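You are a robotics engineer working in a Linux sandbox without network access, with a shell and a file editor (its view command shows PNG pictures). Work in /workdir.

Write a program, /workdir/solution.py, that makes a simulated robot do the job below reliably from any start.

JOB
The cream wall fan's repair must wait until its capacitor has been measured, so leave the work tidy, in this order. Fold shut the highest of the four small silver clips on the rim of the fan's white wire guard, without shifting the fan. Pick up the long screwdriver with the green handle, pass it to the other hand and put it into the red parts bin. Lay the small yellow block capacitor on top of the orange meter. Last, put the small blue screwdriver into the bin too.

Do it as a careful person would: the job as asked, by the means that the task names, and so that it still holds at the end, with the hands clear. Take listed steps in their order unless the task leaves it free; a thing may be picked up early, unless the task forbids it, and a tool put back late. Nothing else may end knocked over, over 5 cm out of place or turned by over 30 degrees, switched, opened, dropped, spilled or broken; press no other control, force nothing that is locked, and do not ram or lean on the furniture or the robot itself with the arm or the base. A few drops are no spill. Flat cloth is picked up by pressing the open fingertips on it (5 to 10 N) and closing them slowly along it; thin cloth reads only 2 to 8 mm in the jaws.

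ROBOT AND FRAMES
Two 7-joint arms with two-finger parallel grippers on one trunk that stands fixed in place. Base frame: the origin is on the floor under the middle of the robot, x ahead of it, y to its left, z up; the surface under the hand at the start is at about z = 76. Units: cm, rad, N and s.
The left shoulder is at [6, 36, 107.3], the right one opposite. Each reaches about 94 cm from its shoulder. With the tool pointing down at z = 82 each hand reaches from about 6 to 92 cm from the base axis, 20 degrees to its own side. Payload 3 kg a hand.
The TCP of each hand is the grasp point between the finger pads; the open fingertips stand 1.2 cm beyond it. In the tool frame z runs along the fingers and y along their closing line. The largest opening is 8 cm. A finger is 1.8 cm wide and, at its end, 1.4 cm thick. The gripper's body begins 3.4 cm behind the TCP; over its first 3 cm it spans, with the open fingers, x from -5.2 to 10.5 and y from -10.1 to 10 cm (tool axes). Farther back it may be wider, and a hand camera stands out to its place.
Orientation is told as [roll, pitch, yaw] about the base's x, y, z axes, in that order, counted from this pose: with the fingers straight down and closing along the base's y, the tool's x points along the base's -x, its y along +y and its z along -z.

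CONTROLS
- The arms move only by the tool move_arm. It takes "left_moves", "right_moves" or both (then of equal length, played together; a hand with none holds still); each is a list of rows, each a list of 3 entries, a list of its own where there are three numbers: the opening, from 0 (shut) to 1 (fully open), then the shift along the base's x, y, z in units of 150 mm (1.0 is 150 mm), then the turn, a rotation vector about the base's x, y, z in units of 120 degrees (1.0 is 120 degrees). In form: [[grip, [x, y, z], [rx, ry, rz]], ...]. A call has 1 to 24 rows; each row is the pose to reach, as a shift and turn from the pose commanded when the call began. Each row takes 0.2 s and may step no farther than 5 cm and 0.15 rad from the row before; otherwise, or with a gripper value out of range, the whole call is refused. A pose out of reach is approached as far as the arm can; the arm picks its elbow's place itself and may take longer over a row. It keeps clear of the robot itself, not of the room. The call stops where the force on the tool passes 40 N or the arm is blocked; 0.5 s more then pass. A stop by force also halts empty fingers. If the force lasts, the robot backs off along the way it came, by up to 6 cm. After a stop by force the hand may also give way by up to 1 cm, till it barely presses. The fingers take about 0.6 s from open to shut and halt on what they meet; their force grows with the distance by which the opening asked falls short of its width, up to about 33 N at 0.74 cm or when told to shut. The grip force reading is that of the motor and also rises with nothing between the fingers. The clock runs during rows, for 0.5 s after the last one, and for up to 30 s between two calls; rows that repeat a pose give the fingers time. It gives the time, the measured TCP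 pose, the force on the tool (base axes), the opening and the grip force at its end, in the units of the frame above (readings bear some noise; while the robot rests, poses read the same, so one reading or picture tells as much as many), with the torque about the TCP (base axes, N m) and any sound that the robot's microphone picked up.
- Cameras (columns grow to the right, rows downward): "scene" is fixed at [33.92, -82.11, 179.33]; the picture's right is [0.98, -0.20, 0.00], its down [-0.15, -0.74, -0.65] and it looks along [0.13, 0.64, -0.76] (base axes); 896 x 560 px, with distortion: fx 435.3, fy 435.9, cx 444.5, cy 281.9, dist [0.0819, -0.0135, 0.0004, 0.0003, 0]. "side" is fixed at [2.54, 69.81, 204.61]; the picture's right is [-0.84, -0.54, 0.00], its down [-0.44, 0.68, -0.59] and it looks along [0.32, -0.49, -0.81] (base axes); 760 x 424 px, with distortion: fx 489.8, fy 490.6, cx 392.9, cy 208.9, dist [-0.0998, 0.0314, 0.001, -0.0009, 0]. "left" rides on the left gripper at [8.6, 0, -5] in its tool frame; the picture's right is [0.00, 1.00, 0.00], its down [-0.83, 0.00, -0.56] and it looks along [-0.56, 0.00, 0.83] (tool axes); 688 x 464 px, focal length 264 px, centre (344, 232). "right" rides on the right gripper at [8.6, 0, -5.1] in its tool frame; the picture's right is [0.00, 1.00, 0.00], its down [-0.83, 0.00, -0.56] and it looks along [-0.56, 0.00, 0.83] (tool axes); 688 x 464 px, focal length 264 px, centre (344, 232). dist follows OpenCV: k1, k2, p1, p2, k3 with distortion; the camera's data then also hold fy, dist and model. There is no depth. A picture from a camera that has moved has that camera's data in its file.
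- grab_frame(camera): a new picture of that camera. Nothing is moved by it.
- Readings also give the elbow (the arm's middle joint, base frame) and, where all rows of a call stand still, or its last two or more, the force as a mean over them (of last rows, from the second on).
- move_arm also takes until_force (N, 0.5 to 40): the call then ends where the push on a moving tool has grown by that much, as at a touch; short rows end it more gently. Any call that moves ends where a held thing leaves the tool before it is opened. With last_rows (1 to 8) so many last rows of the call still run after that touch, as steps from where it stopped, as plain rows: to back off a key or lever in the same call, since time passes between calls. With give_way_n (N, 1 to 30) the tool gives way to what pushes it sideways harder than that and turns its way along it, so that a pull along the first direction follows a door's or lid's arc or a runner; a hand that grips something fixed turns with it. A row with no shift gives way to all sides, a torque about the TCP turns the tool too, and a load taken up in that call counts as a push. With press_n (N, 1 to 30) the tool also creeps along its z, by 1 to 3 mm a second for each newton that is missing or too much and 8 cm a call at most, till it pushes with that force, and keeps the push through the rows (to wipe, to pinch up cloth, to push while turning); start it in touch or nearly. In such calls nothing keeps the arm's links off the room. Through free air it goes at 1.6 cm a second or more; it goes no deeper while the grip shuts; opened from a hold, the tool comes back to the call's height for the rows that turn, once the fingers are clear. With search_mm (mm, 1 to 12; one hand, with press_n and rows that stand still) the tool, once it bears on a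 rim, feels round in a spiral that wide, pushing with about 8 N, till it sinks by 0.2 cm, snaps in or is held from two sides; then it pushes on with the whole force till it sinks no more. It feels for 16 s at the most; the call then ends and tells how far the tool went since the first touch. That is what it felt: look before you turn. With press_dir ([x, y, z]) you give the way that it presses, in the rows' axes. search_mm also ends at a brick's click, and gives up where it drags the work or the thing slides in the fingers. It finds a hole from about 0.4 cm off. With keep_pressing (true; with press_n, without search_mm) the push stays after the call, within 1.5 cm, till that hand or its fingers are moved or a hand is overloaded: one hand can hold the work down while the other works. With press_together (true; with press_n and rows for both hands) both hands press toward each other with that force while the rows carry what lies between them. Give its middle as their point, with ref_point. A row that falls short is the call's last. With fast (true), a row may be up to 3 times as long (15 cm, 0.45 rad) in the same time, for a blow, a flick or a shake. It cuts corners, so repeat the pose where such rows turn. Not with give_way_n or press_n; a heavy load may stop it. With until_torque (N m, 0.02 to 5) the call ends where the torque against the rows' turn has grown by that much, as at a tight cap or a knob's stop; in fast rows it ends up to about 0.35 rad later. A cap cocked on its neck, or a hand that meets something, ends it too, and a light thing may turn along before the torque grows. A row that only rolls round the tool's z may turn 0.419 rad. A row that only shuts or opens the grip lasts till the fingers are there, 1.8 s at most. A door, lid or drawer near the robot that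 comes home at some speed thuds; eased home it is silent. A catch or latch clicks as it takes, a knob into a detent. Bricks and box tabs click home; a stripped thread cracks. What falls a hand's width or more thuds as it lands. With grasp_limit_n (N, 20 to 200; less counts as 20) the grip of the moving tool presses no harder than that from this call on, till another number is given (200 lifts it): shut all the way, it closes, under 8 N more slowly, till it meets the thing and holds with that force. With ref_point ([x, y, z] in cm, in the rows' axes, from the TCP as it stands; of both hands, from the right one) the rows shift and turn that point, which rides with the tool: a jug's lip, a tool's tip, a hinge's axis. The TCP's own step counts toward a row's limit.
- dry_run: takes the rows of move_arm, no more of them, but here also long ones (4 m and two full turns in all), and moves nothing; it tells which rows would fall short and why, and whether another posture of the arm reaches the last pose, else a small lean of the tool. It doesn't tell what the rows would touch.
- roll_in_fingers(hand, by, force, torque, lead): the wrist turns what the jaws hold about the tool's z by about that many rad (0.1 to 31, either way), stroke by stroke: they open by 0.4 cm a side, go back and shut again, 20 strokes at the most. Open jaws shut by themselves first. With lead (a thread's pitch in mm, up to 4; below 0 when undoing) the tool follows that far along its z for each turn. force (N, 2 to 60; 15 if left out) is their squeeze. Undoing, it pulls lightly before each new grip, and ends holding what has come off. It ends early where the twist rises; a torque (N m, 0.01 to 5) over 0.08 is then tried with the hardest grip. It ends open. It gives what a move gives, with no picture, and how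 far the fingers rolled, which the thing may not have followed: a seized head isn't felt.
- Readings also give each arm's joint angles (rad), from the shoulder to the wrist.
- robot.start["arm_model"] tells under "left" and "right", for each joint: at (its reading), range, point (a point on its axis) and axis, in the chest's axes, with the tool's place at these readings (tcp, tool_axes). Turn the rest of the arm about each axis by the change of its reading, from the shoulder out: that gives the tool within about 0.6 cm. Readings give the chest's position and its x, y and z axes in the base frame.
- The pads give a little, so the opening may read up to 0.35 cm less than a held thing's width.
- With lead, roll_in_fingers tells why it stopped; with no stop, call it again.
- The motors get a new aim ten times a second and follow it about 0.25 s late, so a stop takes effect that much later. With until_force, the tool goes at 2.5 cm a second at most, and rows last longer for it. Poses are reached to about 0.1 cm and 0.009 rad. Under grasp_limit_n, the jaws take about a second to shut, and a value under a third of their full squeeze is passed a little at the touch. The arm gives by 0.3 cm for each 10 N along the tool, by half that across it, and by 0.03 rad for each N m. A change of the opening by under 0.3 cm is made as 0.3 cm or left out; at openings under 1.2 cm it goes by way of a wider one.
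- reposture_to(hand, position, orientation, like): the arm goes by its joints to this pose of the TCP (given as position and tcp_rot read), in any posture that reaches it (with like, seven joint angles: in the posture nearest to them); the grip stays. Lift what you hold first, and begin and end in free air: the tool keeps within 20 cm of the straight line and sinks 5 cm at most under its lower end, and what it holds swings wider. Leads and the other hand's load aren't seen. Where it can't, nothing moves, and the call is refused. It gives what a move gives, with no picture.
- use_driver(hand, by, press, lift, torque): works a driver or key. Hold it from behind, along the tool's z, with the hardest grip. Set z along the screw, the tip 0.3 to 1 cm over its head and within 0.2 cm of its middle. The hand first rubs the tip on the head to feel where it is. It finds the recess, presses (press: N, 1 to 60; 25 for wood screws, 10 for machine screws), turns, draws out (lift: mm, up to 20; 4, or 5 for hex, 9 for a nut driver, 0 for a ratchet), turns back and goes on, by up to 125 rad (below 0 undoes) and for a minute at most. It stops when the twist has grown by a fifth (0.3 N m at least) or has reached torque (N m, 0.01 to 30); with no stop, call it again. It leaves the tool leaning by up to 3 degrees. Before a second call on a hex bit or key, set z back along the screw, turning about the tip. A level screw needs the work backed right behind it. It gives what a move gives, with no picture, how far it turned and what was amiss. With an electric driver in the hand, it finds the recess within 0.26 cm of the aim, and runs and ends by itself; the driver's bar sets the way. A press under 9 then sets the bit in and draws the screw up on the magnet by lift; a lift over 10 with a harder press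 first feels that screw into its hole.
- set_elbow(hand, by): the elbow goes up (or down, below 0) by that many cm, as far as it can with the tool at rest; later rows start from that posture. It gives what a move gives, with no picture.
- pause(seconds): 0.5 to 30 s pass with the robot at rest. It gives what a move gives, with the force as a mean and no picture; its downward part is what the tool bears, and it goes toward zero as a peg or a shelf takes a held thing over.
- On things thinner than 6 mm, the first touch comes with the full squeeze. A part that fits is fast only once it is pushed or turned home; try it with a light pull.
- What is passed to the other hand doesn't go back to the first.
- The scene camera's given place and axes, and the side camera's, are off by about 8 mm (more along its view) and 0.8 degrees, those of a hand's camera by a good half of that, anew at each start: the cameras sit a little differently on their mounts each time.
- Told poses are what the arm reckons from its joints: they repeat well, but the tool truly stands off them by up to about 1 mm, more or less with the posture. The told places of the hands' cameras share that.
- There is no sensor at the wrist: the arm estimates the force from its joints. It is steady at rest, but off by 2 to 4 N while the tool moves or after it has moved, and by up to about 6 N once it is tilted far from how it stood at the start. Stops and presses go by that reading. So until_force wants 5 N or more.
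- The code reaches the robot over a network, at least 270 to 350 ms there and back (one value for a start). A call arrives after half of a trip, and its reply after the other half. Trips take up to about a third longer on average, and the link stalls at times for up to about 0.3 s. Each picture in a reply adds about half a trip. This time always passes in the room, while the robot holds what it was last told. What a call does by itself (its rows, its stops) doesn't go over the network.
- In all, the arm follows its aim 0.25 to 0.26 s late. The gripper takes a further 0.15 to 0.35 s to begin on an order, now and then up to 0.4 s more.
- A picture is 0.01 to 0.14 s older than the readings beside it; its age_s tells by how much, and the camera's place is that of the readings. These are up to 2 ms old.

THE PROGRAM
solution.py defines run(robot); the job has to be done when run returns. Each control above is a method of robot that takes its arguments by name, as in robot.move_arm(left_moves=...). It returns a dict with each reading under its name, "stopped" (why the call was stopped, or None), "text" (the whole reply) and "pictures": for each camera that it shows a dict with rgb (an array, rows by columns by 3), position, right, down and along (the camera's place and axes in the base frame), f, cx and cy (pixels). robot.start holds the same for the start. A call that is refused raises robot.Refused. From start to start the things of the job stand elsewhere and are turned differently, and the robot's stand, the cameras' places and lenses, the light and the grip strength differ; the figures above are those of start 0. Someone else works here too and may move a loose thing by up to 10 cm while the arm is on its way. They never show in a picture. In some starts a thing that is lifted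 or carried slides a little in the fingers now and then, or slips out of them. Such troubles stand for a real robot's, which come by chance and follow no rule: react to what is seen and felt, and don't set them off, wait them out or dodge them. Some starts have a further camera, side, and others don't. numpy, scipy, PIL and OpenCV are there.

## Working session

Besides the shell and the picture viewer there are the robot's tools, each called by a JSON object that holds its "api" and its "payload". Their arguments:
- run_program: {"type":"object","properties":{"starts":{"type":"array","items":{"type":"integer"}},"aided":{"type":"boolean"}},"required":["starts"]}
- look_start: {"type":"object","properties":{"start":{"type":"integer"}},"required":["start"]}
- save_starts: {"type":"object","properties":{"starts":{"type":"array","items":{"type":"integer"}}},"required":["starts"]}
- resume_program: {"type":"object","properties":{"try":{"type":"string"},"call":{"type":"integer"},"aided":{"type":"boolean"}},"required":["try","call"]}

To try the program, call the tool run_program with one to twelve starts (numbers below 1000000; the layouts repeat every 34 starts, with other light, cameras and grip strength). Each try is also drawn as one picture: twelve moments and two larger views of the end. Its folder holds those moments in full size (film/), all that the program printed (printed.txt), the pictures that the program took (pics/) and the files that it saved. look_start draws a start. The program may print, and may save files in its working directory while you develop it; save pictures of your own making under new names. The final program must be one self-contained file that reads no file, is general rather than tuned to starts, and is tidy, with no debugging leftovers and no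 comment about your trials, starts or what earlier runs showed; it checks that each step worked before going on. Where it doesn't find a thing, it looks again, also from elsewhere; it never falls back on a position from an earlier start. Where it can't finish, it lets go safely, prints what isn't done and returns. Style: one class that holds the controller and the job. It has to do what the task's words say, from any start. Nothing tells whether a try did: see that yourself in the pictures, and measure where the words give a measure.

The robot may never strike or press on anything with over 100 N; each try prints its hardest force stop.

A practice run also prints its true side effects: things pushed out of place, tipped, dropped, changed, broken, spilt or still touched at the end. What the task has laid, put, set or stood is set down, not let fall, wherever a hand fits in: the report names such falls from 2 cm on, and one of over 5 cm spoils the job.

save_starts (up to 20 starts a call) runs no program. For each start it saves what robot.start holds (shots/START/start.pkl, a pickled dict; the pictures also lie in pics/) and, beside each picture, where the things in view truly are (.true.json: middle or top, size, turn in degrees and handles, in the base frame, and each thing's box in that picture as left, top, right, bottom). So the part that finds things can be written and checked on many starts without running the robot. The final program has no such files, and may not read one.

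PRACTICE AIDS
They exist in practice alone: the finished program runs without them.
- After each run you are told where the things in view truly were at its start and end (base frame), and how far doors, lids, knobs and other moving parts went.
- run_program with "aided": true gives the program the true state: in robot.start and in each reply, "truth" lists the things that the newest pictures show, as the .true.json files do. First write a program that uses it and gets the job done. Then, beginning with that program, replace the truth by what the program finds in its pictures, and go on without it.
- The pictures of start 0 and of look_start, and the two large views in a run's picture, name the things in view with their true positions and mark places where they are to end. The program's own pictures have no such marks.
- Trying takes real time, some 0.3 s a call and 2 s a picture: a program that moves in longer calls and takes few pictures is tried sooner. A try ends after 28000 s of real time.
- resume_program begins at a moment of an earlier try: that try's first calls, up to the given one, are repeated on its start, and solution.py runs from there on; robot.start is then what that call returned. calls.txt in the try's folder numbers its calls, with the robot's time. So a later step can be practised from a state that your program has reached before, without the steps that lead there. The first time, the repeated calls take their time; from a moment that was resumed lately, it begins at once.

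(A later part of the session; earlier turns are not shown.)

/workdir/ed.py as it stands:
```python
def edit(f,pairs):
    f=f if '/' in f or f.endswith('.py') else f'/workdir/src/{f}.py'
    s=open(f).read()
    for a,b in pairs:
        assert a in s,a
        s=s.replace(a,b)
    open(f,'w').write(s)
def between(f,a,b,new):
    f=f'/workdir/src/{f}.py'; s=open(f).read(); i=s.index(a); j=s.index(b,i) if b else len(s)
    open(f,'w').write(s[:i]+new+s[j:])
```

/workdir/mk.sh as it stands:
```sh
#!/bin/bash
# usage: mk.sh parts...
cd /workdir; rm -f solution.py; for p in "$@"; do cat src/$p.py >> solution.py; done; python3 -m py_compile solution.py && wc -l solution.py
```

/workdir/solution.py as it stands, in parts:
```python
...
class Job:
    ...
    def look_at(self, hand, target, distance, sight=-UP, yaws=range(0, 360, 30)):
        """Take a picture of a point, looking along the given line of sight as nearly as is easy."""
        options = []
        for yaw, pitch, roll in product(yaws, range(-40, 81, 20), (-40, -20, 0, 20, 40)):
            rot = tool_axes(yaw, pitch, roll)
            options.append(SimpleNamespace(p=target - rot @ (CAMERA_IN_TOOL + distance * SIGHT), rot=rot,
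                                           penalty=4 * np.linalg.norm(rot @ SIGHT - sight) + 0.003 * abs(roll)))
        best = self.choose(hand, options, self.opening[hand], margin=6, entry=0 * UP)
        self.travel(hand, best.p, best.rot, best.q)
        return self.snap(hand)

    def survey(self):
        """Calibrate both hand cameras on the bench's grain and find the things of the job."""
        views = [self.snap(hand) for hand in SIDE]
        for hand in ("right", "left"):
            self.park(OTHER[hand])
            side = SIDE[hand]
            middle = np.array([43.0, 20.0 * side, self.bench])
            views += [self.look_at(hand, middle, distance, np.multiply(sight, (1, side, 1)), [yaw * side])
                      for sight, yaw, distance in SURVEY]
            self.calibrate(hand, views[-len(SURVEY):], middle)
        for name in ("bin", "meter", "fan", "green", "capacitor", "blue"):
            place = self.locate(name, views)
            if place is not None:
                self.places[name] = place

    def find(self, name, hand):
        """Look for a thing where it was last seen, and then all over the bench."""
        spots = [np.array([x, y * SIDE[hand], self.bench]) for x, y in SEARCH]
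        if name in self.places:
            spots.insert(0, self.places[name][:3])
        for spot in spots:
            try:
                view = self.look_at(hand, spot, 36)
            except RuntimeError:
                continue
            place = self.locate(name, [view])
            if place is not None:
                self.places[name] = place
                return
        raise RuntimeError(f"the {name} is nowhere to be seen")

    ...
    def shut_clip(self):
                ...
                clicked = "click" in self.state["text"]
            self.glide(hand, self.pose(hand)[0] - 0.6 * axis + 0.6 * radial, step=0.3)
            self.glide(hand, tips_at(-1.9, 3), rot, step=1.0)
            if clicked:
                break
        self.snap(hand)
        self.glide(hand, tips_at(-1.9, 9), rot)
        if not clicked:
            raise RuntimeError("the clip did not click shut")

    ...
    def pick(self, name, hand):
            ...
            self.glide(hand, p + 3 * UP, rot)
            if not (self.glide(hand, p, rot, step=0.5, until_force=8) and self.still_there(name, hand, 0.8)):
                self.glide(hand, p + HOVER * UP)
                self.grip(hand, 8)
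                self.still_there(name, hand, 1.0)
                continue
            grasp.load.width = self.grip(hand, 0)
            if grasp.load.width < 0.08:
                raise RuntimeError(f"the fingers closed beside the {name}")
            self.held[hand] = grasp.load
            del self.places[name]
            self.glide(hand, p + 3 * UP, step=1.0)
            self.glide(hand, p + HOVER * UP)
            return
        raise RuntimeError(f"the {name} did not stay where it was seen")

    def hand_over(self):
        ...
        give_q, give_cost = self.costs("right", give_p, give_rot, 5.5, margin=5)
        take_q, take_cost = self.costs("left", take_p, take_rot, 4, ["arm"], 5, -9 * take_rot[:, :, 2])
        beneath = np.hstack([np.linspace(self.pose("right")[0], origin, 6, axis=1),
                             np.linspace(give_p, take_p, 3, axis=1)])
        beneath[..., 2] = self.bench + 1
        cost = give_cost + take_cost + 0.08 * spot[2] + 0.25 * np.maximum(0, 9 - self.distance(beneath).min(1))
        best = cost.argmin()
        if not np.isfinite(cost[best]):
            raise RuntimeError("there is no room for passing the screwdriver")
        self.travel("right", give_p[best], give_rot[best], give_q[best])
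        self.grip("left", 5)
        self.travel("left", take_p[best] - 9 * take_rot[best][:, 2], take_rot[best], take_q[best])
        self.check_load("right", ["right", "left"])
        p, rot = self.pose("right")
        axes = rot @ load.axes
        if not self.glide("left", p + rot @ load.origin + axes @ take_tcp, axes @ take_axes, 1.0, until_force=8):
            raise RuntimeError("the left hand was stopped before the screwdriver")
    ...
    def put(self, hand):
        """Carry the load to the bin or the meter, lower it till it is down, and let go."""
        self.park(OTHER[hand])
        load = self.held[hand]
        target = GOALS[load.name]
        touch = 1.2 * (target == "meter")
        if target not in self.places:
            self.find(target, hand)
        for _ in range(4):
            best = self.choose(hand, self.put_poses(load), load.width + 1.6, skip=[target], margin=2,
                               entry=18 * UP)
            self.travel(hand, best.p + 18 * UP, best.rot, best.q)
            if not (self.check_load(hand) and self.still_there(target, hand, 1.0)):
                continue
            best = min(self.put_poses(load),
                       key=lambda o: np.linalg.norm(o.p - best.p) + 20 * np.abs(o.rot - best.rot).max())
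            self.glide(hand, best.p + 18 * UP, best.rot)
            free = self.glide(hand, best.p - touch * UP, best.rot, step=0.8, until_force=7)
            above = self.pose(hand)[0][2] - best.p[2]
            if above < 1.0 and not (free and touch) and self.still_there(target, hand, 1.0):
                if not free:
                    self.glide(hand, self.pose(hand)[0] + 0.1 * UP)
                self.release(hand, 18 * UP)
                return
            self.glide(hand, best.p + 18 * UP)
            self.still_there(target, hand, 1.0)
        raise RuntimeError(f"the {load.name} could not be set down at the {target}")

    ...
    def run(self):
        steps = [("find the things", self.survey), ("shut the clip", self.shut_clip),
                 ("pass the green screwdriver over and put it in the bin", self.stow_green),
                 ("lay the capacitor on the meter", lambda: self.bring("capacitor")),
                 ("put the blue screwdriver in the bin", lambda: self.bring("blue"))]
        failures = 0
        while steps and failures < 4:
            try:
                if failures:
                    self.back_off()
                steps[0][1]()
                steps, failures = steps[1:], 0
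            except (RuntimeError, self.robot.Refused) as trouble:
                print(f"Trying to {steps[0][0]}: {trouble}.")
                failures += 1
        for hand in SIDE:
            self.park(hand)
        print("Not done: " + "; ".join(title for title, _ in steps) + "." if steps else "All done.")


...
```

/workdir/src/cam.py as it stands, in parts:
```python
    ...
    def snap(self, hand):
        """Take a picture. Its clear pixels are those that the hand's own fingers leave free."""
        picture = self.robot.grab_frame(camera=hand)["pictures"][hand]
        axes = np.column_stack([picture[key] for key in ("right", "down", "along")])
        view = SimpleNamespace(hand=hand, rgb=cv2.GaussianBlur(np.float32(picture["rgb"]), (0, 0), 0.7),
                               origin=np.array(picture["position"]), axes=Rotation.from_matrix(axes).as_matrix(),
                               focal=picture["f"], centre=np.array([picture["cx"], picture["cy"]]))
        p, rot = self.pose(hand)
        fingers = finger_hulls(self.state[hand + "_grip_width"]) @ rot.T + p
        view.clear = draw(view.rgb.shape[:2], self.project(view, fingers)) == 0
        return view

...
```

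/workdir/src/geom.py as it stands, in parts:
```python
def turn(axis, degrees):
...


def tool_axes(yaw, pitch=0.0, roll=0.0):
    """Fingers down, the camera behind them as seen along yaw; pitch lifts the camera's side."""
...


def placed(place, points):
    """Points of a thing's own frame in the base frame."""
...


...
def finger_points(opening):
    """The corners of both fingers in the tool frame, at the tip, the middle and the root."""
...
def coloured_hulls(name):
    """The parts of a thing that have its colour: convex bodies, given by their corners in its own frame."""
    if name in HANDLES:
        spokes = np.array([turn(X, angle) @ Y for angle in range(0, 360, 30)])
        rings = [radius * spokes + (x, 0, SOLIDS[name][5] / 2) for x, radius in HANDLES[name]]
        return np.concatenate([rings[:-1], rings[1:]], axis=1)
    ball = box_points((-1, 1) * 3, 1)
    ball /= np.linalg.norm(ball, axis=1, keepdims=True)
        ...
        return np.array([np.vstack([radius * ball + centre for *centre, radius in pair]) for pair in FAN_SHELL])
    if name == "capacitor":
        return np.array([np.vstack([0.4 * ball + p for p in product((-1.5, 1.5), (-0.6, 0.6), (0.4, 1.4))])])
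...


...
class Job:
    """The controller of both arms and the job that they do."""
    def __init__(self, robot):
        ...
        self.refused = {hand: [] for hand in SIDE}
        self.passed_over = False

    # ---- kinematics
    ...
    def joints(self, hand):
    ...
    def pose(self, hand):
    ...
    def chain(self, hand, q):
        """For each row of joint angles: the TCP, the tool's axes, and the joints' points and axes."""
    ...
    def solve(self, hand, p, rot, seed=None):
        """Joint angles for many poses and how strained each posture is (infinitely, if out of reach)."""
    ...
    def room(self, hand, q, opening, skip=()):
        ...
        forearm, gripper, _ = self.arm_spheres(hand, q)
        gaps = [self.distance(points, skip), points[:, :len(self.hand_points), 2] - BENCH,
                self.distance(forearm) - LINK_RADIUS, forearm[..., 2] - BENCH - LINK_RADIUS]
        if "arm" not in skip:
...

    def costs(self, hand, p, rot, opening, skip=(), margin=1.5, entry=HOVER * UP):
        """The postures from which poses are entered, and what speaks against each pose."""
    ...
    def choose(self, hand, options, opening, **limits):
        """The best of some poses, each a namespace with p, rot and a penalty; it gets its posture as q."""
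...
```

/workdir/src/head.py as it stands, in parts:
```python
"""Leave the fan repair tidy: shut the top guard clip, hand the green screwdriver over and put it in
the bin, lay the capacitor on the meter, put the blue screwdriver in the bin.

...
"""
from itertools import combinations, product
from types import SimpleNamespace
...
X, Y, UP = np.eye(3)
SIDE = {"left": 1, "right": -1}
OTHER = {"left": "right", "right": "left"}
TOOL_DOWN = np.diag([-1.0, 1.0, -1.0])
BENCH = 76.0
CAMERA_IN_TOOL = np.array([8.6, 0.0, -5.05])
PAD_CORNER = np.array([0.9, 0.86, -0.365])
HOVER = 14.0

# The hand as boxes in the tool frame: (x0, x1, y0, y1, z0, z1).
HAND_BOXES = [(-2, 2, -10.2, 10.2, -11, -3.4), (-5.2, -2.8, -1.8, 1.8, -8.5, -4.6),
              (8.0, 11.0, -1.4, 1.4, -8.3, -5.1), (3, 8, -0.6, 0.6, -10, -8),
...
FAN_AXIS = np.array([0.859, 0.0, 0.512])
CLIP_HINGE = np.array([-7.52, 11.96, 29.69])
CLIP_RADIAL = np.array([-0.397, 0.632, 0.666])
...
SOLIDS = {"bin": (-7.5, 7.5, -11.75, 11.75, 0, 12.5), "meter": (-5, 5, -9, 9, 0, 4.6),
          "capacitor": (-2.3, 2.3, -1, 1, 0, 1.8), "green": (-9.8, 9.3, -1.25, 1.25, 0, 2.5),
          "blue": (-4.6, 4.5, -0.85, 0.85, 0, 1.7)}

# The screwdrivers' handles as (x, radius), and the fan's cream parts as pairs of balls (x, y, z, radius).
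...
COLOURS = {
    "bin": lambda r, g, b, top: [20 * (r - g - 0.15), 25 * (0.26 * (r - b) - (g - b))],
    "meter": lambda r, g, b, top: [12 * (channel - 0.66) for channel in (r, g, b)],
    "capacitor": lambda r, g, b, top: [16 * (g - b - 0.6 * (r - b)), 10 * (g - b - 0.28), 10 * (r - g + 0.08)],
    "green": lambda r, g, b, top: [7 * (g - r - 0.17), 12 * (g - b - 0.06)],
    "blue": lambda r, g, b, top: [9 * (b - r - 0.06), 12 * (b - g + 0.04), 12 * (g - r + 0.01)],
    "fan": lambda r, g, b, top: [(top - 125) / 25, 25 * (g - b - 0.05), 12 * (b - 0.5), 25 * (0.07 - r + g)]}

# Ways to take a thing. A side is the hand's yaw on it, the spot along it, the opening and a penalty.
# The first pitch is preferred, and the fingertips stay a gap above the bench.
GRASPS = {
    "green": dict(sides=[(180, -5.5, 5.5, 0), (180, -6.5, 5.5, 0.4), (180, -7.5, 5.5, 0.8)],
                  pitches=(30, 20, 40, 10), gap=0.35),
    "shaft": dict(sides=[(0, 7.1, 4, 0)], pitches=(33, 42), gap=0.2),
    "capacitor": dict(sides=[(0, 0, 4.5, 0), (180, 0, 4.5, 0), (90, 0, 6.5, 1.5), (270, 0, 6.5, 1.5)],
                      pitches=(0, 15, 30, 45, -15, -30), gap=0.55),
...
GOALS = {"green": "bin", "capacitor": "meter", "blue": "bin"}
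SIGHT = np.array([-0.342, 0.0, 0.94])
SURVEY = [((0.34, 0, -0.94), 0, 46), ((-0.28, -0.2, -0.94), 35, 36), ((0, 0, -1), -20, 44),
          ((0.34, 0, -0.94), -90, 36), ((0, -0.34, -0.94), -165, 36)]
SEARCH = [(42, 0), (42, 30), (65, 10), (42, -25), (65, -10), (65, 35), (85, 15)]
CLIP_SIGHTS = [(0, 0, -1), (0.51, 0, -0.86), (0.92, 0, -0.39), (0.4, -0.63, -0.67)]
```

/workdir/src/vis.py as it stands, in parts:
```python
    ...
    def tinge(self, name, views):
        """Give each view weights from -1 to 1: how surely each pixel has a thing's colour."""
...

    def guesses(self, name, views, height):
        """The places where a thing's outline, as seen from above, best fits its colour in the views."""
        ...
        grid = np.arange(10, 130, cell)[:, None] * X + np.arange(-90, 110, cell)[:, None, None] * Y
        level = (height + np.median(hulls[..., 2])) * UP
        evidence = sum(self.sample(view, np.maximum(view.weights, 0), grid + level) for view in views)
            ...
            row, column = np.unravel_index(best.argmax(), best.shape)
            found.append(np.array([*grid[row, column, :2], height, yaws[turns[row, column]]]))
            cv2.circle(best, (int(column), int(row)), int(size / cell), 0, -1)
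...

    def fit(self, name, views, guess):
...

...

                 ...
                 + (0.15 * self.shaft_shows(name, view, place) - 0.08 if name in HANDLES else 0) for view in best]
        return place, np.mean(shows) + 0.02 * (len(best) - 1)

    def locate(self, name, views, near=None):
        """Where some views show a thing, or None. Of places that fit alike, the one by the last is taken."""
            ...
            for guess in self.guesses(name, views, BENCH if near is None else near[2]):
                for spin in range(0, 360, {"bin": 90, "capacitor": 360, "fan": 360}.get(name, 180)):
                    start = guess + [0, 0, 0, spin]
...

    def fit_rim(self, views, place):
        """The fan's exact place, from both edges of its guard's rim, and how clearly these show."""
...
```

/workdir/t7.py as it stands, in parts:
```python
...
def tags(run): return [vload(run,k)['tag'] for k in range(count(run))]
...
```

```bash
cd /workdir && cp -r src src_v1 && cat > src/motion.py <<'EOF'

    # ---- motion

    def command(self, control, **arguments):
        """Call a control, keep its readings and notice a load that has left the fingers."""
        self.state = getattr(self.robot, control)(**arguments)
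        self.clicked |= "click" in self.state["text"]
        for hand, load in list(self.held.items()):
            if self.state[hand + "_grip_width"] < 0.4 * load.width:
                self.forget_load(hand)
                raise RuntimeError(f"the {load.name} left the {hand} hand")

    def forget_load(self, hand):
        """From now on, expect the load under where the hand had it."""
        load, (p, rot) = self.held.pop(hand), self.pose(hand)
        origin, heading = p + rot @ load.origin, rot @ load.axes[:, 0]
        self.places[load.name] = np.array([*origin[:2], BENCH, np.degrees(np.arctan2(heading[1], heading[0]))])

    def follow(self, hand, points, rots, **limits):
        """Move through closely spaced poses. Tells whether the hand got to the last one."""
        for first in range(0, len(points), MOST_ROWS):
            rows, (here, axes) = slice(first, first + MOST_ROWS), self.pose(hand)
            shifts = (points[rows] - here) / 15
            twists = Rotation.from_matrix(rots[rows] @ axes.T).as_rotvec() / np.radians(120)
            moves = [[self.opening[hand] / 8, *row] for row in zip(shifts.tolist(), twists.tolist())]
            self.command("move_arm", **{hand + "_moves": moves}, **limits)
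            if self.state["stopped"] or not self.is_at(hand, points[rows][-1], rots[rows][-1]):
                return False
        return True

    def is_at(self, hand, p, rot):
        here, axes = self.pose(hand)
        return np.linalg.norm(here - p) < 0.8 and Rotation.from_matrix(rot @ axes.T).magnitude() < 0.04

    def glide(self, hand, p, rot=None, step=2.5, **limits):
        """Move in a straight line. Tells whether the hand got there."""
        here, axes = self.pose(hand)
        twist = np.zeros(3) if rot is None else Rotation.from_matrix(rot @ axes.T).as_rotvec()
        count = 1 + int(max(np.linalg.norm(p - here) / step, np.linalg.norm(twist) / 0.1))
        shares = np.arange(1, count + 1)[:, None] / count
        return self.follow(hand, here + shares * (p - here), Rotation.from_rotvec(shares * twist).as_matrix() @ axes,
                           **limits)

    def shift(self, hand, by, **manner):
        return self.glide(hand, self.pose(hand)[0] + by, **manner)

    def grip(self, hand, opening):
        """Set the fingers' opening and return the width that they stop at."""
        self.opening[hand] = opening
        self.command("move_arm", **{hand + "_moves": [[opening / 8, [0, 0, 0], [0, 0, 0]]] * 2})
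        return self.state[hand + "_grip_width"]

    def swing(self, hand, p, rot, q, splits=2):
        """Move quickly by the joints. A swing that is refused is tried again in two halves."""
        try:
            self.command("reposture_to", hand=hand, position=p.tolist(), like=q.tolist(),
                         orientation=Rotation.from_matrix(rot @ TOOL_DOWN).as_euler("xyz").tolist())
        except self.robot.Refused:
            if not splits:
                return False
            half = (self.joints(hand) + q) / 2
            (half_p,), (half_rot,), _, _ = self.chain(hand, half)
            return (self.swing(hand, half_p, half_rot, half[0], splits - 1)
                    and self.swing(hand, p, rot, q, splits - 1))
        return not self.state["stopped"]

    def carry(self, hand, way):
        """Move slowly along the poses that some postures give. Tells whether the arm ends in the last posture."""
        tcp, tool, _, _ = self.chain(hand, way)
        turns = Rotation.from_matrix(tool[1:] @ tool[:-1].transpose(0, 2, 1)).magnitude()
        rows = np.append(0, np.cumsum(np.hypot(np.linalg.norm(np.diff(tcp, axis=0), axis=1) / 2.5, turns / 0.1) + 0.01))
        ticks = np.linspace(0, rows[-1], 2 + int(rows[-1]))[1:]
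        points, rots, _, _ = self.chain(hand, np.column_stack([np.interp(ticks, rows, angles) for angles in way.T]))
        return self.follow(hand, points, rots) and np.abs(self.joints(hand) - way[-1]).max() < 0.6

    def route(self, hand, p, rot, q):
        """The postures on the lowest roomy way to above a pose, and that way's two ends."""
        here, axes = self.pose(hand)
        least = min(0.0, self.room(hand, self.joints(hand), self.opening[hand])[0] - 0.3)
        routes = []
        for level in BENCH + np.arange(8 if hand in self.held else 14, 60, 3):
            ends = np.array([here, p])
            ends[:, 2] = np.maximum(ends[:, 2], level)
            angles, strain = self.solve(hand, ends, np.array([axes, rot]), np.vstack([self.joints(hand), q]))
            if not np.isfinite(strain).all():
                continue
            way = np.linspace(*angles, 16)
            if hand in self.held:
                straight, strain = self.solve(hand, np.linspace(*ends, 16), self.chain(hand, way)[1], way)
                if np.isfinite(strain).all() and np.abs(np.diff(straight, axis=0)).max() < 0.5:
                    way = straight
            room = self.room(hand, way[1:-1], self.opening[hand]).min()
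            if room > 3:
                return way, ends
            if room > least:
                routes.append((round(room), way, ends))
        return max(routes, key=lambda route: route[0], default=(0, None, None))[1:]

    def travel(self, hand, p, rot, q):
        """Go to a pose, over what stands about. A load is carried slowly and no higher than need be."""
        way, ends = self.route(hand, p, rot, q)
        if way is not None:
            if ends[0, 2] > self.pose(hand)[0][2] + 0.5:
                self.glide(hand, ends[0])
            if (hand in self.held and self.carry(hand, way)) or self.swing(hand, ends[1], rot, way[-1]):
                if np.linalg.norm(self.pose(hand)[0] - p) > 0.3:
                    self.glide(hand, p, rot)
        if not self.is_at(hand, p, rot):
            self.refused[hand].append(q)
            raise RuntimeError(f"the {hand} arm found no way")

    def go_to(self, hand, p, rot):
        q, strain = self.solve(hand, np.array([p]), np.array([rot]))
        if not np.isfinite(strain[0]):
            raise RuntimeError(f"a pose is out of the {hand} arm's reach")
        self.travel(hand, p, rot, q[0])

    def park(self, hand):
        p = PARKING * (1, SIDE[hand], 1)
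        if np.linalg.norm(self.pose(hand)[0] - p) > 2:
            self.go_to(hand, p, tool_axes(0))

    def release(self, hand, way_out):
        """Open the fingers a little and draw the hand back."""
        width = self.held[hand].width
        self.forget_load(hand)
        self.grip(hand, min(8.0, width + 1.6))
        self.shift(hand, 0.3 * way_out, step=1.0)
        self.shift(hand, 0.7 * way_out)
EOF
cat > src/steps.py <<'EOF'

    # ---- looking about

    def look_at(self, hand, target, distance, sight=-UP, yaws=range(0, 360, 30)):
        """Take a picture of a point, looking along the given line of sight as nearly as is easy."""
        self.park(OTHER[hand])
        options = []
        for yaw, pitch, roll in product(yaws, range(-40, 81, 20), (-40, -20, 0, 20, 40)):
            rot = tool_axes(yaw, pitch, roll)
            options.append(SimpleNamespace(p=target - rot @ (CAMERA_IN_TOOL + distance * SIGHT), rot=rot,
                                           penalty=4 * np.linalg.norm(rot @ SIGHT - sight) + 0.003 * abs(roll)))
        best = self.choose(hand, options, self.opening[hand], margin=6, entry=0 * UP)
        self.travel(hand, best.p, best.rot, best.q)
        if hand not in self.held and self.opening[hand] < 8:
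            self.grip(hand, 8)
        return self.snap(hand)

    def survey(self):
        """Calibrate both hand cameras and find the things of the job, and the spare capacitor among them."""
        views = [self.snap(hand) for hand in SIDE]
        self.update("fan", views)
        for hand in ("right", "left"):
            side = SIDE[hand]
            middle = np.array([43.0, 20.0 * side, BENCH])
            views += [self.look_at(hand, middle, distance, np.multiply(sight, (1, side, 1)), [yaw * side])
                      for sight, yaw, distance in SURVEY]
            self.calibrate(hand, views[-len(SURVEY):], middle)
        self.places.clear()
        for name in COLOURS:
            self.update(name, views)

    def find(self, name, hand=None):
        """Look straight down at a thing: where it is expected, and then all over the bench."""
        expected = self.places.get(name, np.zeros(4))[:2]
        spots = sorted(product(*SEARCH), key=lambda spot: np.linalg.norm(spot - expected))
        if name in self.places:
            spots.insert(0, self.middle(name)[:2])
        for _ in range(len(spots) + 4):
            if not spots:
                break
            spot = spots.pop(0)
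            try:
                view = self.look_at(hand or ("left" if spot[1] > 5 else "right"), np.append(spot, BENCH),
                                    46 if name in ("bin", "fan") else 36)
            except RuntimeError:
                if hand in self.held or not hand or not self.state["stopped"]:
                    continue
                raise
            if self.update(name, [view]):
                if np.linalg.norm(self.middle(name)[:2] - spot) < (3 if name == "bin" else 12):
                    return
                spots.insert(0, self.middle(name)[:2])
        raise RuntimeError(f"the {name} is nowhere to be seen")

    def still_there(self, name, hand, slack):
        """Look from where the hand is. Tells whether a thing is where it was thought to be."""
        views, before = [self.snap(hand)], self.places[name]
        self.tinge(name, views)
        place, score = self.fit(name, views, before)
        return score > 0.4 and self.apart(name, place, before) < slack

    # ---- the clip

    def shut_clip(self):
        """Draw the shut fingertips across the rim, so that they fold the clip over till it clicks."""
        hand = "left"
        if "fan" not in self.places:
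            self.find("fan")
        place = self.places["fan"]
        views = [self.look_at(hand, placed(place, CLIP_HINGE), 20, turn(UP, place[3]) @ sight) for sight in CLIP_SIGHTS]
        place, clarity = self.fit_rim(views, place)
        if clarity < 0.7:
            self.find("fan")
            raise RuntimeError("the guard's rim did not show clearly")
        self.places["fan"] = place
        axis, radial = np.array([FAN_AXIS, CLIP_RADIAL]) @ turn(UP, place[3]).T
        rot = np.column_stack([-axis, np.cross(radial, axis), -radial])

        def tips_at(lead, height):
            return placed(place, CLIP_HINGE) + (lead - 0.9) * axis + (height + 1.2) * radial

        self.grip(hand, 0)
        self.go_to(hand, tips_at(-1.9, 9), rot)
        self.glide(hand, tips_at(-1.9, 3), rot)
        self.clicked, height = False, 0.7
        for _ in range(3):
            free = self.glide(hand, tips_at(-1.9, height), rot, step=0.5, until_force=6)
            for lead in np.arange(-0.4, 1.3, 0.17):
                if free and not self.clicked:
                    free = self.glide(hand, tips_at(lead, height), rot, step=0.3, until_force=6)
            self.shift(hand, 0.6 * (radial - axis), step=0.3)
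            self.glide(hand, tips_at(-1.9, 3), rot, step=1.0)
            if self.clicked:
                break
            height += -0.3 if free else 0.25
        self.glide(hand, tips_at(-1.9, 9), rot)
        if not self.clicked:
            raise RuntimeError("the clip did not click shut")

    # ---- picking up

    def plan_grasp(self, name, hand):
        """The easiest way to take a thing, and to set it down later, without touching anything else."""
        place, grasp = self.places[name], GRASPS["shaft" if name == "green" and self.taker else name]
        skip = [name, "bench", "arm", self.support(self.middle(name)) == "meter" and "meter"]
        found = []
        for (yaw, along, opening, dislike), pitch in product(grasp["sides"], grasp["pitches"]):
            axes, options = tool_axes(yaw, pitch), []
            spot = along * X
            tcp = spot + SOLIDS[name][5] / 2 * UP - 0.5 * axes[:, 2]
            tcp[2] = max(tcp[2], grasp["gap"] - (finger_points(0) @ axes.T)[..., 2].min())
            load = SimpleNamespace(name=name, axes=axes.T, origin=-tcp @ axes)
            for skew in (0, -12, 12, -24, 24, -35, 35):
                options.append(SimpleNamespace(
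                    p=placed(place, spot + turn(UP, skew) @ (tcp - spot)), rot=turn(UP, place[3] + skew) @ axes,
                    hand=hand, opening=opening, load=load,
                    penalty=dislike + 0.03 * abs(pitch - grasp["pitches"][0]) + 0.04 * abs(skew) + (skew / 25) ** 2
                    + 0.05 * max(0, -10 - SIDE[hand] * place[1])))
            with suppress(RuntimeError):
                best = self.choose(hand, options, opening, skip=skip, margin=2)
                if name != "green":
                    best.cost += self.choose(hand, self.put_poses(load), opening, skip=[GOALS[name], *skip]).cost
                found.append(best)
        return min(found, key=lambda option: option.cost, default=None)

    def pick(self, name):
        """Pick a thing up, with whichever hand does it more easily. The green screwdriver stays with its taker."""
        hands = [self.taker] if name == "green" and self.taker else SIDE
        grasps = [grasp for grasp in (self.plan_grasp(name, hand) for hand in hands) if grasp]
        if not grasps:
            raise RuntimeError(f"no hand can get at the {name}")
        grasp = min(grasps, key=lambda option: option.cost)
        hand, before = grasp.hand, self.places[name]
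        if name == "blue":
            self.find("bin", hand)
        self.park(OTHER[hand])
        self.travel(hand, grasp.p + HOVER * UP, grasp.rot, grasp.q)
        if not self.update(name, [self.snap(hand)]) or self.apart(name, self.places[name], before) > 1.2:
            raise RuntimeError(f"the {name} is not where it was seen")
        place = self.places[name]
        rot = turn(UP, place[3] - before[3]) @ grasp.rot
        p = placed(place, (grasp.p - before[:3]) @ turn(UP, before[3]))
        self.grip(hand, grasp.opening)
        self.glide(hand, p + 4 * UP, rot, until_force=12)
        if not self.glide(hand, p, rot, step=0.5, until_force=8):
            self.shift(hand, 0.3 * UP)
            place[2] += self.pose(hand)[0][2] - p[2] - 0.3
        if not self.still_there(name, hand, 0.9):
            self.glide(hand, p + HOVER * UP)
            raise RuntimeError(f"the {name} is not between the fingers")
        grasp.load.width = self.grip(hand, 0)
        if grasp.load.width < 0.08:
            raise RuntimeError(f"the fingers closed beside the {name}")
        self.held[hand] = grasp.load
        del self.places[name]
        self.shift(hand, 6 * UP, step=1.0)

    def hand_over(self, giver):
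        """One hand holds the green screwdriver out, and the other takes it by the shaft."""
        taker, load, side = OTHER[giver], self.held[giver], -SIDE[giver]
        (_, along, opening, _), = GRASPS["shaft"]["sides"]
        spot, upright = np.array([along, 0, SOLIDS["green"][5] / 2]), tool_axes(0, GRASPS["shaft"]["pitches"][0])
        take_axes = turn(X, -90 * side) @ upright
        take_tcp = spot - 0.5 * take_axes[:, 2]
        self.park(taker)
        self.check_load(giver)
        heading, roll, x, y, height = np.array(list(product(*MEETINGS))).T
        axes = Rotation.from_euler("ZX", side * np.column_stack([heading, roll]), degrees=True).as_matrix()
        origin, here = np.column_stack([x, side * y, BENCH + height]), self.pose(giver)[0]
        give_rot, take_rot = axes @ load.axes.T, axes @ take_axes
        give_p, take_p = origin - give_rot @ load.origin, origin + axes @ take_tcp
        give_q, give_cost = self.costs(giver, give_p, give_rot, 5.5, margin=5)
        take_q, take_cost = self.costs(taker, take_p, take_rot, opening, ["arm"], 5, -9 * take_rot[:, :, 2])
        beneath = np.hstack([np.linspace(here, origin, 8, axis=1), np.linspace(give_p, take_p, 3, axis=1)])
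        beneath[..., 2] = BENCH + 1
        cost = (give_cost + take_cost + 0.1 * height + 0.02 * np.linalg.norm(give_p - here, axis=1)
                + 0.25 * np.maximum(0, 8 - self.distance(beneath, ["spare", "blue", "capacitor"]).min(1)))
        best = cost.argmin()
        if not np.isfinite(cost[best]):
            raise RuntimeError("there is no room for passing the screwdriver")
        self.travel(giver, give_p[best], give_rot[best], give_q[best])
        way_out = -9 * take_rot[best][:, 2]
        self.travel(taker, take_p[best] + way_out, take_rot[best], take_q[best])
        self.grip(taker, 5)
        self.check_load(giver, taker)
        p, rot = self.pose(giver)
        axes = rot @ load.axes
        arrived = self.glide(taker, p + rot @ load.origin + axes @ take_tcp, axes @ take_axes, 1.0, until_force=8)
        if not arrived or not 0.08 < self.grip(taker, 0) < 1:
            self.grip(taker, 5)
            self.shift(taker, way_out)
            raise RuntimeError(f"the {taker} hand did not get hold of the shaft")
        self.held[taker] = SimpleNamespace(name="green", axes=upright.T, origin=0.5 * UP - spot @ upright,
                                           width=self.state[taker + "_grip_width"])
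        self.taker = taker
        self.release(giver, -9 * rot[:, 2])
        del self.places["green"]

    # ---- putting down

    def put_poses(self, load):
        """The tool's poses for setting a load down at its goal."""
        place = self.places[GOALS[load.name]]
        if load.name == "capacitor":
            rots = [(turn(UP, place[3] + yaw + skew) @ load.axes.T, skew) for yaw in (0, 180) for skew in (0, -15, 15)]
            return [SimpleNamespace(p=placed(place, [0, 0.35, FLOORS["meter"]]) - rot @ load.origin, rot=rot,
                                    penalty=0.1 * abs(skew)) for rot, skew in rots]
        if load.name == "green":
            butt = tool_axes(0) @ (load.origin + load.axes @ [SOLIDS["green"][0], 0, SOLIDS["green"][5] / 2])
            along, height = min(6.5, -8.5 - butt[0]), max(9.5, -butt[2])
            return [SimpleNamespace(p=placed(place, [0, along * way, height]), rot=tool_axes(place[3] + 90 * way),
                                    penalty=0) for way in (1, -1)]
        return [SimpleNamespace(p=placed(place, [-4.45 * way, -2.3, 3.8]), penalty=0,
                                rot=tool_axes(place[3] + 90 - 90 * way, 33, -8 * way)) for way in (1, -1)]

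    def underside(self, hand, p, rot):
        """The height of a load's lowest point, with the hand at a pose."""
        load = self.held[hand]
        corners = np.vstack([*coloured_hulls(load.name), (SOLIDS[load.name][1], 0, SOLIDS[load.name][5] / 2)])
        return ((corners @ load.axes.T + load.origin) @ rot.T + p)[:, 2].min()

    def put(self, hand):
        """Carry the load to the bin or the meter, lower it till it is down, and let go."""
        self.park(OTHER[hand])
        load = self.held[hand]
        goal = GOALS[load.name]
        for _ in range(4):
            options = self.put_poses(load)
            rise = (BENCH + SOLIDS[goal][5] + 3.3 - self.underside(hand, options[0].p, options[0].rot)) * UP
            best = self.choose(hand, options, load.width + 1.6, skip=[goal, "bench"], margin=2, entry=rise)
            self.travel(hand, best.p + rise, best.rot, best.q)
            if load.name == "green" and not self.check_load(hand):
                continue
            if self.still_there(goal, hand, 1.3):
                free = self.glide(hand, best.p - 1.2 * (goal == "meter") * UP, best.rot, step=0.6, until_force=7)
                gap = self.underside(hand, *self.pose(hand)) - BENCH - FLOORS[goal]
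                if (gap < 3.3) if goal == "bin" else (gap < 1.5 and not free):
                    if not free:
                        self.shift(hand, 0.1 * UP)
                    self.release(hand, rise + 2 * UP)
                    return
                self.glide(hand, best.p + rise)
            self.find(goal, hand)
        raise RuntimeError(f"the {load.name} could not be set down at the {goal}")

    def set_aside(self, hand):
        """Lay the load down on a free part of the bench."""
        self.park(OTHER[hand])
        load = self.held[hand]
        rots = [turn(UP, yaw) @ load.axes.T for yaw in range(0, 360, 45)]
        options = [SimpleNamespace(p=np.array([x, y, BENCH]) - rot @ load.origin, rot=rot, penalty=0.02 * abs(y - 10))
                   for x, y, rot in product((48, 56), range(-20, 51, 10), rots)]
        best = self.choose(hand, options, 6, skip=["bench"], margin=6)
        self.travel(hand, best.p + 8 * UP, best.rot, best.q)
        self.glide(hand, best.p - UP, best.rot, step=0.6, until_force=7)
        self.shift(hand, 0.1 * UP)
        self.release(hand, HOVER * UP)

    # ---- the job

    def bring(self, name):
        """Take a thing to its goal, and look whether it lies there."""
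        goal = GOALS[name]
        if not self.held:
            if goal not in self.places:
                self.find(goal)
            self.find(name)
            if self.support(self.middle(name)) != goal:
                self.pick(name)
        if self.held:
            if name == "green" and not self.taker:
                self.hand_over(*self.held)
            hand, = self.held
            self.put(hand)
            view = self.look_at(hand, self.places[goal][:3], 42)
            if not (self.update(goal, [view]) and self.update(name, [view])):
                raise RuntimeError(f"the {name} was not seen at the {goal}")
        if self.support(self.middle(name)) != goal:
            raise RuntimeError(f"the {name} lies beside the {goal}")
        if name == "green" and not self.taker:
            raise RuntimeError("it lies in the bin but has not been passed over")

    def attempt(self, title, action, *arguments, tries=3):
        """Try an action till it works. A load that has failed twice is laid down, to be taken anew."""
        for failures in range(tries):
            try:
                if failures % 3 == 2 and action == self.bring and self.held:
                    self.set_aside(*self.held)
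                action(*arguments)
                return True
            except (RuntimeError, self.robot.Refused) as trouble:
                print(f"Trying to {title}: {trouble}.")
        return False

    def run(self):
        steps = [("find the things", 3, self.survey), ("shut the clip", 3, self.shut_clip),
                 ("pass the green screwdriver over and put it in the bin", 9, self.bring, "green"),
                 ("lay the capacitor on the meter", 9, self.bring, "capacitor"),
                 ("put the blue screwdriver in the bin", 9, self.bring, "blue")]
        while steps:
            title, tries, *action = steps[0]
            if not self.attempt(title, *action, tries=tries):
                break
            steps.pop(0)
        for hand in list(self.held):
            self.attempt("lay the load down", self.set_aside, hand)
        for hand in sorted(SIDE, key=lambda hand: self.pose(hand)[0][2], reverse=True):
            self.attempt("take the hands clear", self.park, hand)
        print("Not done: " + "; ".join(title for title, *_ in steps) + "." if steps else "All done.")


def run(robot):
    Job(robot).run()
EOF
python3 - <<'EOF'
from ed import *
edit('head',[("from itertools import","from contextlib import suppress\nfrom itertools import"),
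("HOVER = 14.0\n","HOVER = 14.0\nPARKING = np.array([30.0, 78.0, 124.0])\nMOST_ROWS = 24\n"),
('''"blue": (-4.6, 4.5, -0.85, 0.85, 0, 1.7)}\n''','''"blue": (-4.6, 4.5, -0.85, 0.85, 0, 1.7), "spare": (-2.3, 2.3, -1, 1, 0, 1.8)}\nFLOORS = {"bin": 0.7, "meter": 3.6, "bench": 0.0}\n'''),
('''25 * (0.07 - r + g)]}''','''25 * (0.07 - r + g)],
    "spare": lambda r, g, b, top: [12 * (channel - 0.66) for channel in (r, g, b)]}'''),
("SEARCH = [(42, 0), (42, 30), (65, 10), (42, -25), (65, -10), (65, 35), (85, 15)]","SEARCH = (40, 62, 84), (-45, -18, 9, 36, 63)\n# Where the hands may meet: the screwdriver's heading and roll, its x and y, and its height over the bench.\nMEETINGS = (-20, 10, 40, 70), (20, 45), range(42, 76, 8), range(-20, 30, 8), (9, 13, 18, 24)"),
])
edit('geom',[("        self.passed_over = False\n","        self.taker = None\n        self.clicked = False\n"),
('''    if name == "capacitor":''','''    if name in ("capacitor", "spare"):'''),
('''        gaps = [self.distance(points, skip), points[:, :len(self.hand_points), 2] - BENCH,
''','''        off_the_bench = len(self.hand_points) if "bench" in skip else None
        gaps = [self.distance(points, skip), points[:, :off_the_bench, 2] - BENCH,
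''')])
between('vis','    def locate(','    def fit_rim','''    def locate(self, name, views):
        """Where some views show a thing, or None. Of places that fit alike, the one nearest the last is taken."""
        self.tinge(name, views)
        last, middle = self.places.get(name), coloured_hulls(name).mean((0, 1)) * (1, 1, 0)

        def fits_round(guess):
            spot = placed(guess, middle)
            spot[2] = BENCH + (FLOORS[self.support(spot)] if name in GOALS else 0)
            yaws = guess[3] + np.array(LOOKALIKE_TURNS.get(name, [0]))
            return [self.fit(name, views, np.append(spot - turn(UP, yaw) @ middle, yaw)) for yaw in yaws]

        fits = [] if last is None else fits_round(last)
        if not any(score > 0.8 and self.apart(name, place, last) < 3 for place, score in fits):
            fits += [fit for guess in self.guesses(name, views) for fit in fits_round(guess)]
        self.fits = fits
        centre = np.array([45, 0]) if last is None else last[:2]
        place, score = max(fits, default=(None, 0), key=lambda fit: fit[1] - 0.003 * np.linalg.norm(fit[0][:2] - centre))
        return place if score > 0.45 else None

    def update(self, name, views):
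        """Take a thing's place from some views. Tells whether they show it."""
        place = self.locate(name, views)
        if place is not None:
            self.places[name] = place
        return place is not None

    def middle(self, name):
        """The point under the middle of a thing's coloured parts."""
        return placed(self.places[name], coloured_hulls(name).mean((0, 1)) * (1, 1, 0))

    def support(self, point):
        """What a thing at a point would lie on."""
        for name in ("bin", "meter"):
            if name in self.places:
                local = (point - self.places[name][:3]) @ turn(UP, self.places[name][3])
                if (np.abs(local[:2]) < SOLIDS[name][1:4:2]).all():
                    return name
        return "bench"

    @staticmethod
    def apart(name, place, other):
        """How far a thing's coloured parts move from one place to another."""
        hulls = coloured_hulls(name)
        return np.abs(placed(place, hulls) - placed(other, hulls))[..., :2].max()

''')
edit('vis',[("def guesses(self, name, views, height):","def guesses(self, name, views):"),("level = (height + np.median","level = (BENCH + np.median"),("grid[row, column, :2], height,","grid[row, column, :2], BENCH,"),("0.02 * (len(best) - 1)","0.03 * (len(best) - 1)")])
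edit('head',[("# Ways to take a thing.",'''# The turns by which a thing's outline looks nearly the same.
LOOKALIKE_TURNS = {"bin": [0, 90, 180, 270], "meter": [0, 180], "green": [0, 180], "blue": [0, 180]}

# Ways to take a thing.''')])
EOF
cat > src/dev.py <<'EOF'

import pickle, sys, traceback, time
NAMES={'green screwdriver':'green','odds bin':'bin','old capacitor':'capacitor','capacitor meter':'meter','small blue screwdriver':'blue','new black capacitor':'spare'}
def _place(k,t):
    if k=='fan': return np.array([t['pivot'][0]+12.53,t['pivot'][1]-6.55,76,30.27])
    p=np.array([*t['centre'][:2],t['foot_top_z'][0],t['yaw']])
    if k in('capacitor','spare'): p[:3]=placed(p,[-0.33,0,0])
    return p
class Dev(Job):
    def __init__(s,robot):
        super().__init__(robot); s.n=0; s.tr={}; s.note(robot.start); s.log=open('log.txt','w',buffering=1)
        class Spy:
            Refused=robot.Refused
            def __getattr__(_,k): return getattr(robot,k)
            def grab_frame(_,camera): s.last_reply=robot.grab_frame(camera=camera); return s.last_reply
        s.robot=Spy()
    def say(s,*a): print(*a,file=s.log)
    def note(s,r):
        out={}
        for t in r.get('truth') or []:
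            k='fan' if t['name']=='upper loop-side guard clip' else NAMES.get(t['name'],t['name'])
            out[k]=t
        s.tr.update(out); return out
    def where(s):
        f=sys._getframe(2); tags=[]
        while f and f.f_code.co_name!='run':
            if f.f_code.co_name not in('<listcomp>','attempt','follow','command','bring','<genexpr>'): tags.append(f.f_code.co_name)
            f=f.f_back
        return '.'.join(reversed(tags))
    def snap(s,hand):
        v=super().snap(hand); now=s.note(s.last_reply); tag=s.where()
        p=dict(s.last_reply['pictures'][hand]); rgb=p.pop('rgb')
        held={h:dict(vars(l)) for h,l in s.held.items()}
        pickle.dump(dict(hand=hand,tag=tag,pic=p,png=cv2.imencode('.png',rgb[...,::-1])[1],truth=now,alltruth=dict(s.tr),held=held,
            poses={h:s.pose(h) for h in SIDE},widths={h:s.state[h+'_grip_width'] for h in SIDE},joints={h:s.joints(h) for h in SIDE},places=dict(s.places),mount=dict(s.mount),tint=dict(s.tint)),open(f'v{s.n:03d}.pkl','wb'))
        s.say(f'  [pic {s.n} {hand} {tag}]'); s.n+=1
        return v
    def command(s,control,**a):
        h=a.get('hand') or ('left' if 'left_moves' in a else 'right')
        try: super().command(control,**a)
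        except s.robot.Refused as e: s.say('REFUSED',control,h,str(e)[:200],a.get('position')); raise
        finally:
            st=s.state
            extra=[l[-60:] for l in st['text'].split('\n') if 'heard' in l or 'reach' in l]
            s.say(f"  {st['clock']:.0f} {s.where()} {h[0]} {np.round(st[h+'_position'],1).tolist()} F{np.round(st[h+'_wrist_force'],0).astype(int).tolist()} w{st[h+'_grip_width']} q{np.round(st[h+'_joint angles'],1).tolist()}",(st['stopped'] or '')[:70],*extra)
    def err(s,name,p):
        if name not in s.tr or p is None: return ''
        t=_place(name,s.tr[name]); per=180 if name in('capacitor','spare') else 360
        e=np.array([*(p-t)[:3],(p[3]-t[3]+per/2)%per-per/2])
        return 'err '+str(e.round(2).tolist())+(' BIG' if np.abs(e*[1,1,0,0.12]).max()>0.6 else '')
    def locate(s,name,views):
        p=super().locate(name,views)
        s.say('LOC',name,None if p is None else p.round(1).tolist(),s.err(name,p),[(round(float(c),2),*q[[0,1,3]].round().astype(int).tolist()) for q,c in sorted(s.fits,key=lambda f:-f[1])[:3]]); return p
    def fit(s,name,views,guess):
        p,c=super().fit(name,views,guess)
        if sys._getframe(1).f_code.co_name=='still_there': s.say('STILL',name,'score %.2f apart %.2f'%(c,s.apart(name,p,guess)),s.err(name,guess))
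        return p,c
    def fit_rim(s,views,place):
        p,c=super().fit_rim(views,place); e=''
        if 'fan' in s.tr: e=((placed(p,CLIP_HINGE)-s.tr['fan']['pivot'])@turn(UP,30.27)@np.c_[FAN_AXIS,CLIP_RADIAL,np.cross(FAN_AXIS,CLIP_RADIAL)]).round(2)
        s.say('RIM',p.round(2),'clarity %.2f'%c,e); return p,c
    def calibrate(s,hand,*a):
        super().calibrate(hand,*a); s.say('CAL',hand,s.mount[hand][:3].round(2),np.degrees(s.mount[hand][3:]).round(2),s.tint[hand].round(2))
    def check_load(s,hand,*o):
        r=super().check_load(hand,*o); l=s.held[hand]; p,R=s.pose(hand); e=''
        if l.name in s.tr: e=((np.array(s.tr[l.name]['centre'])-p)@R-l.origin-l.axes@[0,0,SOLIDS[l.name][5]/2]).round(1)
        s.say('LOAD',r,s.info[0].round(1),'%.2f %.2f'%s.info[1:],e); return r
    def attempt(s,title,action,*a,**k):
        s.say('STEP',title); return super().attempt(title,action,*a,**k)
def run(robot):
    import builtins
    j=Dev(robot)
    def pr(*a,**k):
        builtins.print(*a,**k)
        if 'file' not in k: builtins.print('PRINT',*a,file=j.log)
    globals()['print']=pr
    j.run()
EOF
./mk.sh head geom motion cam vis steps dev
```

```text
1109 solution.py
```

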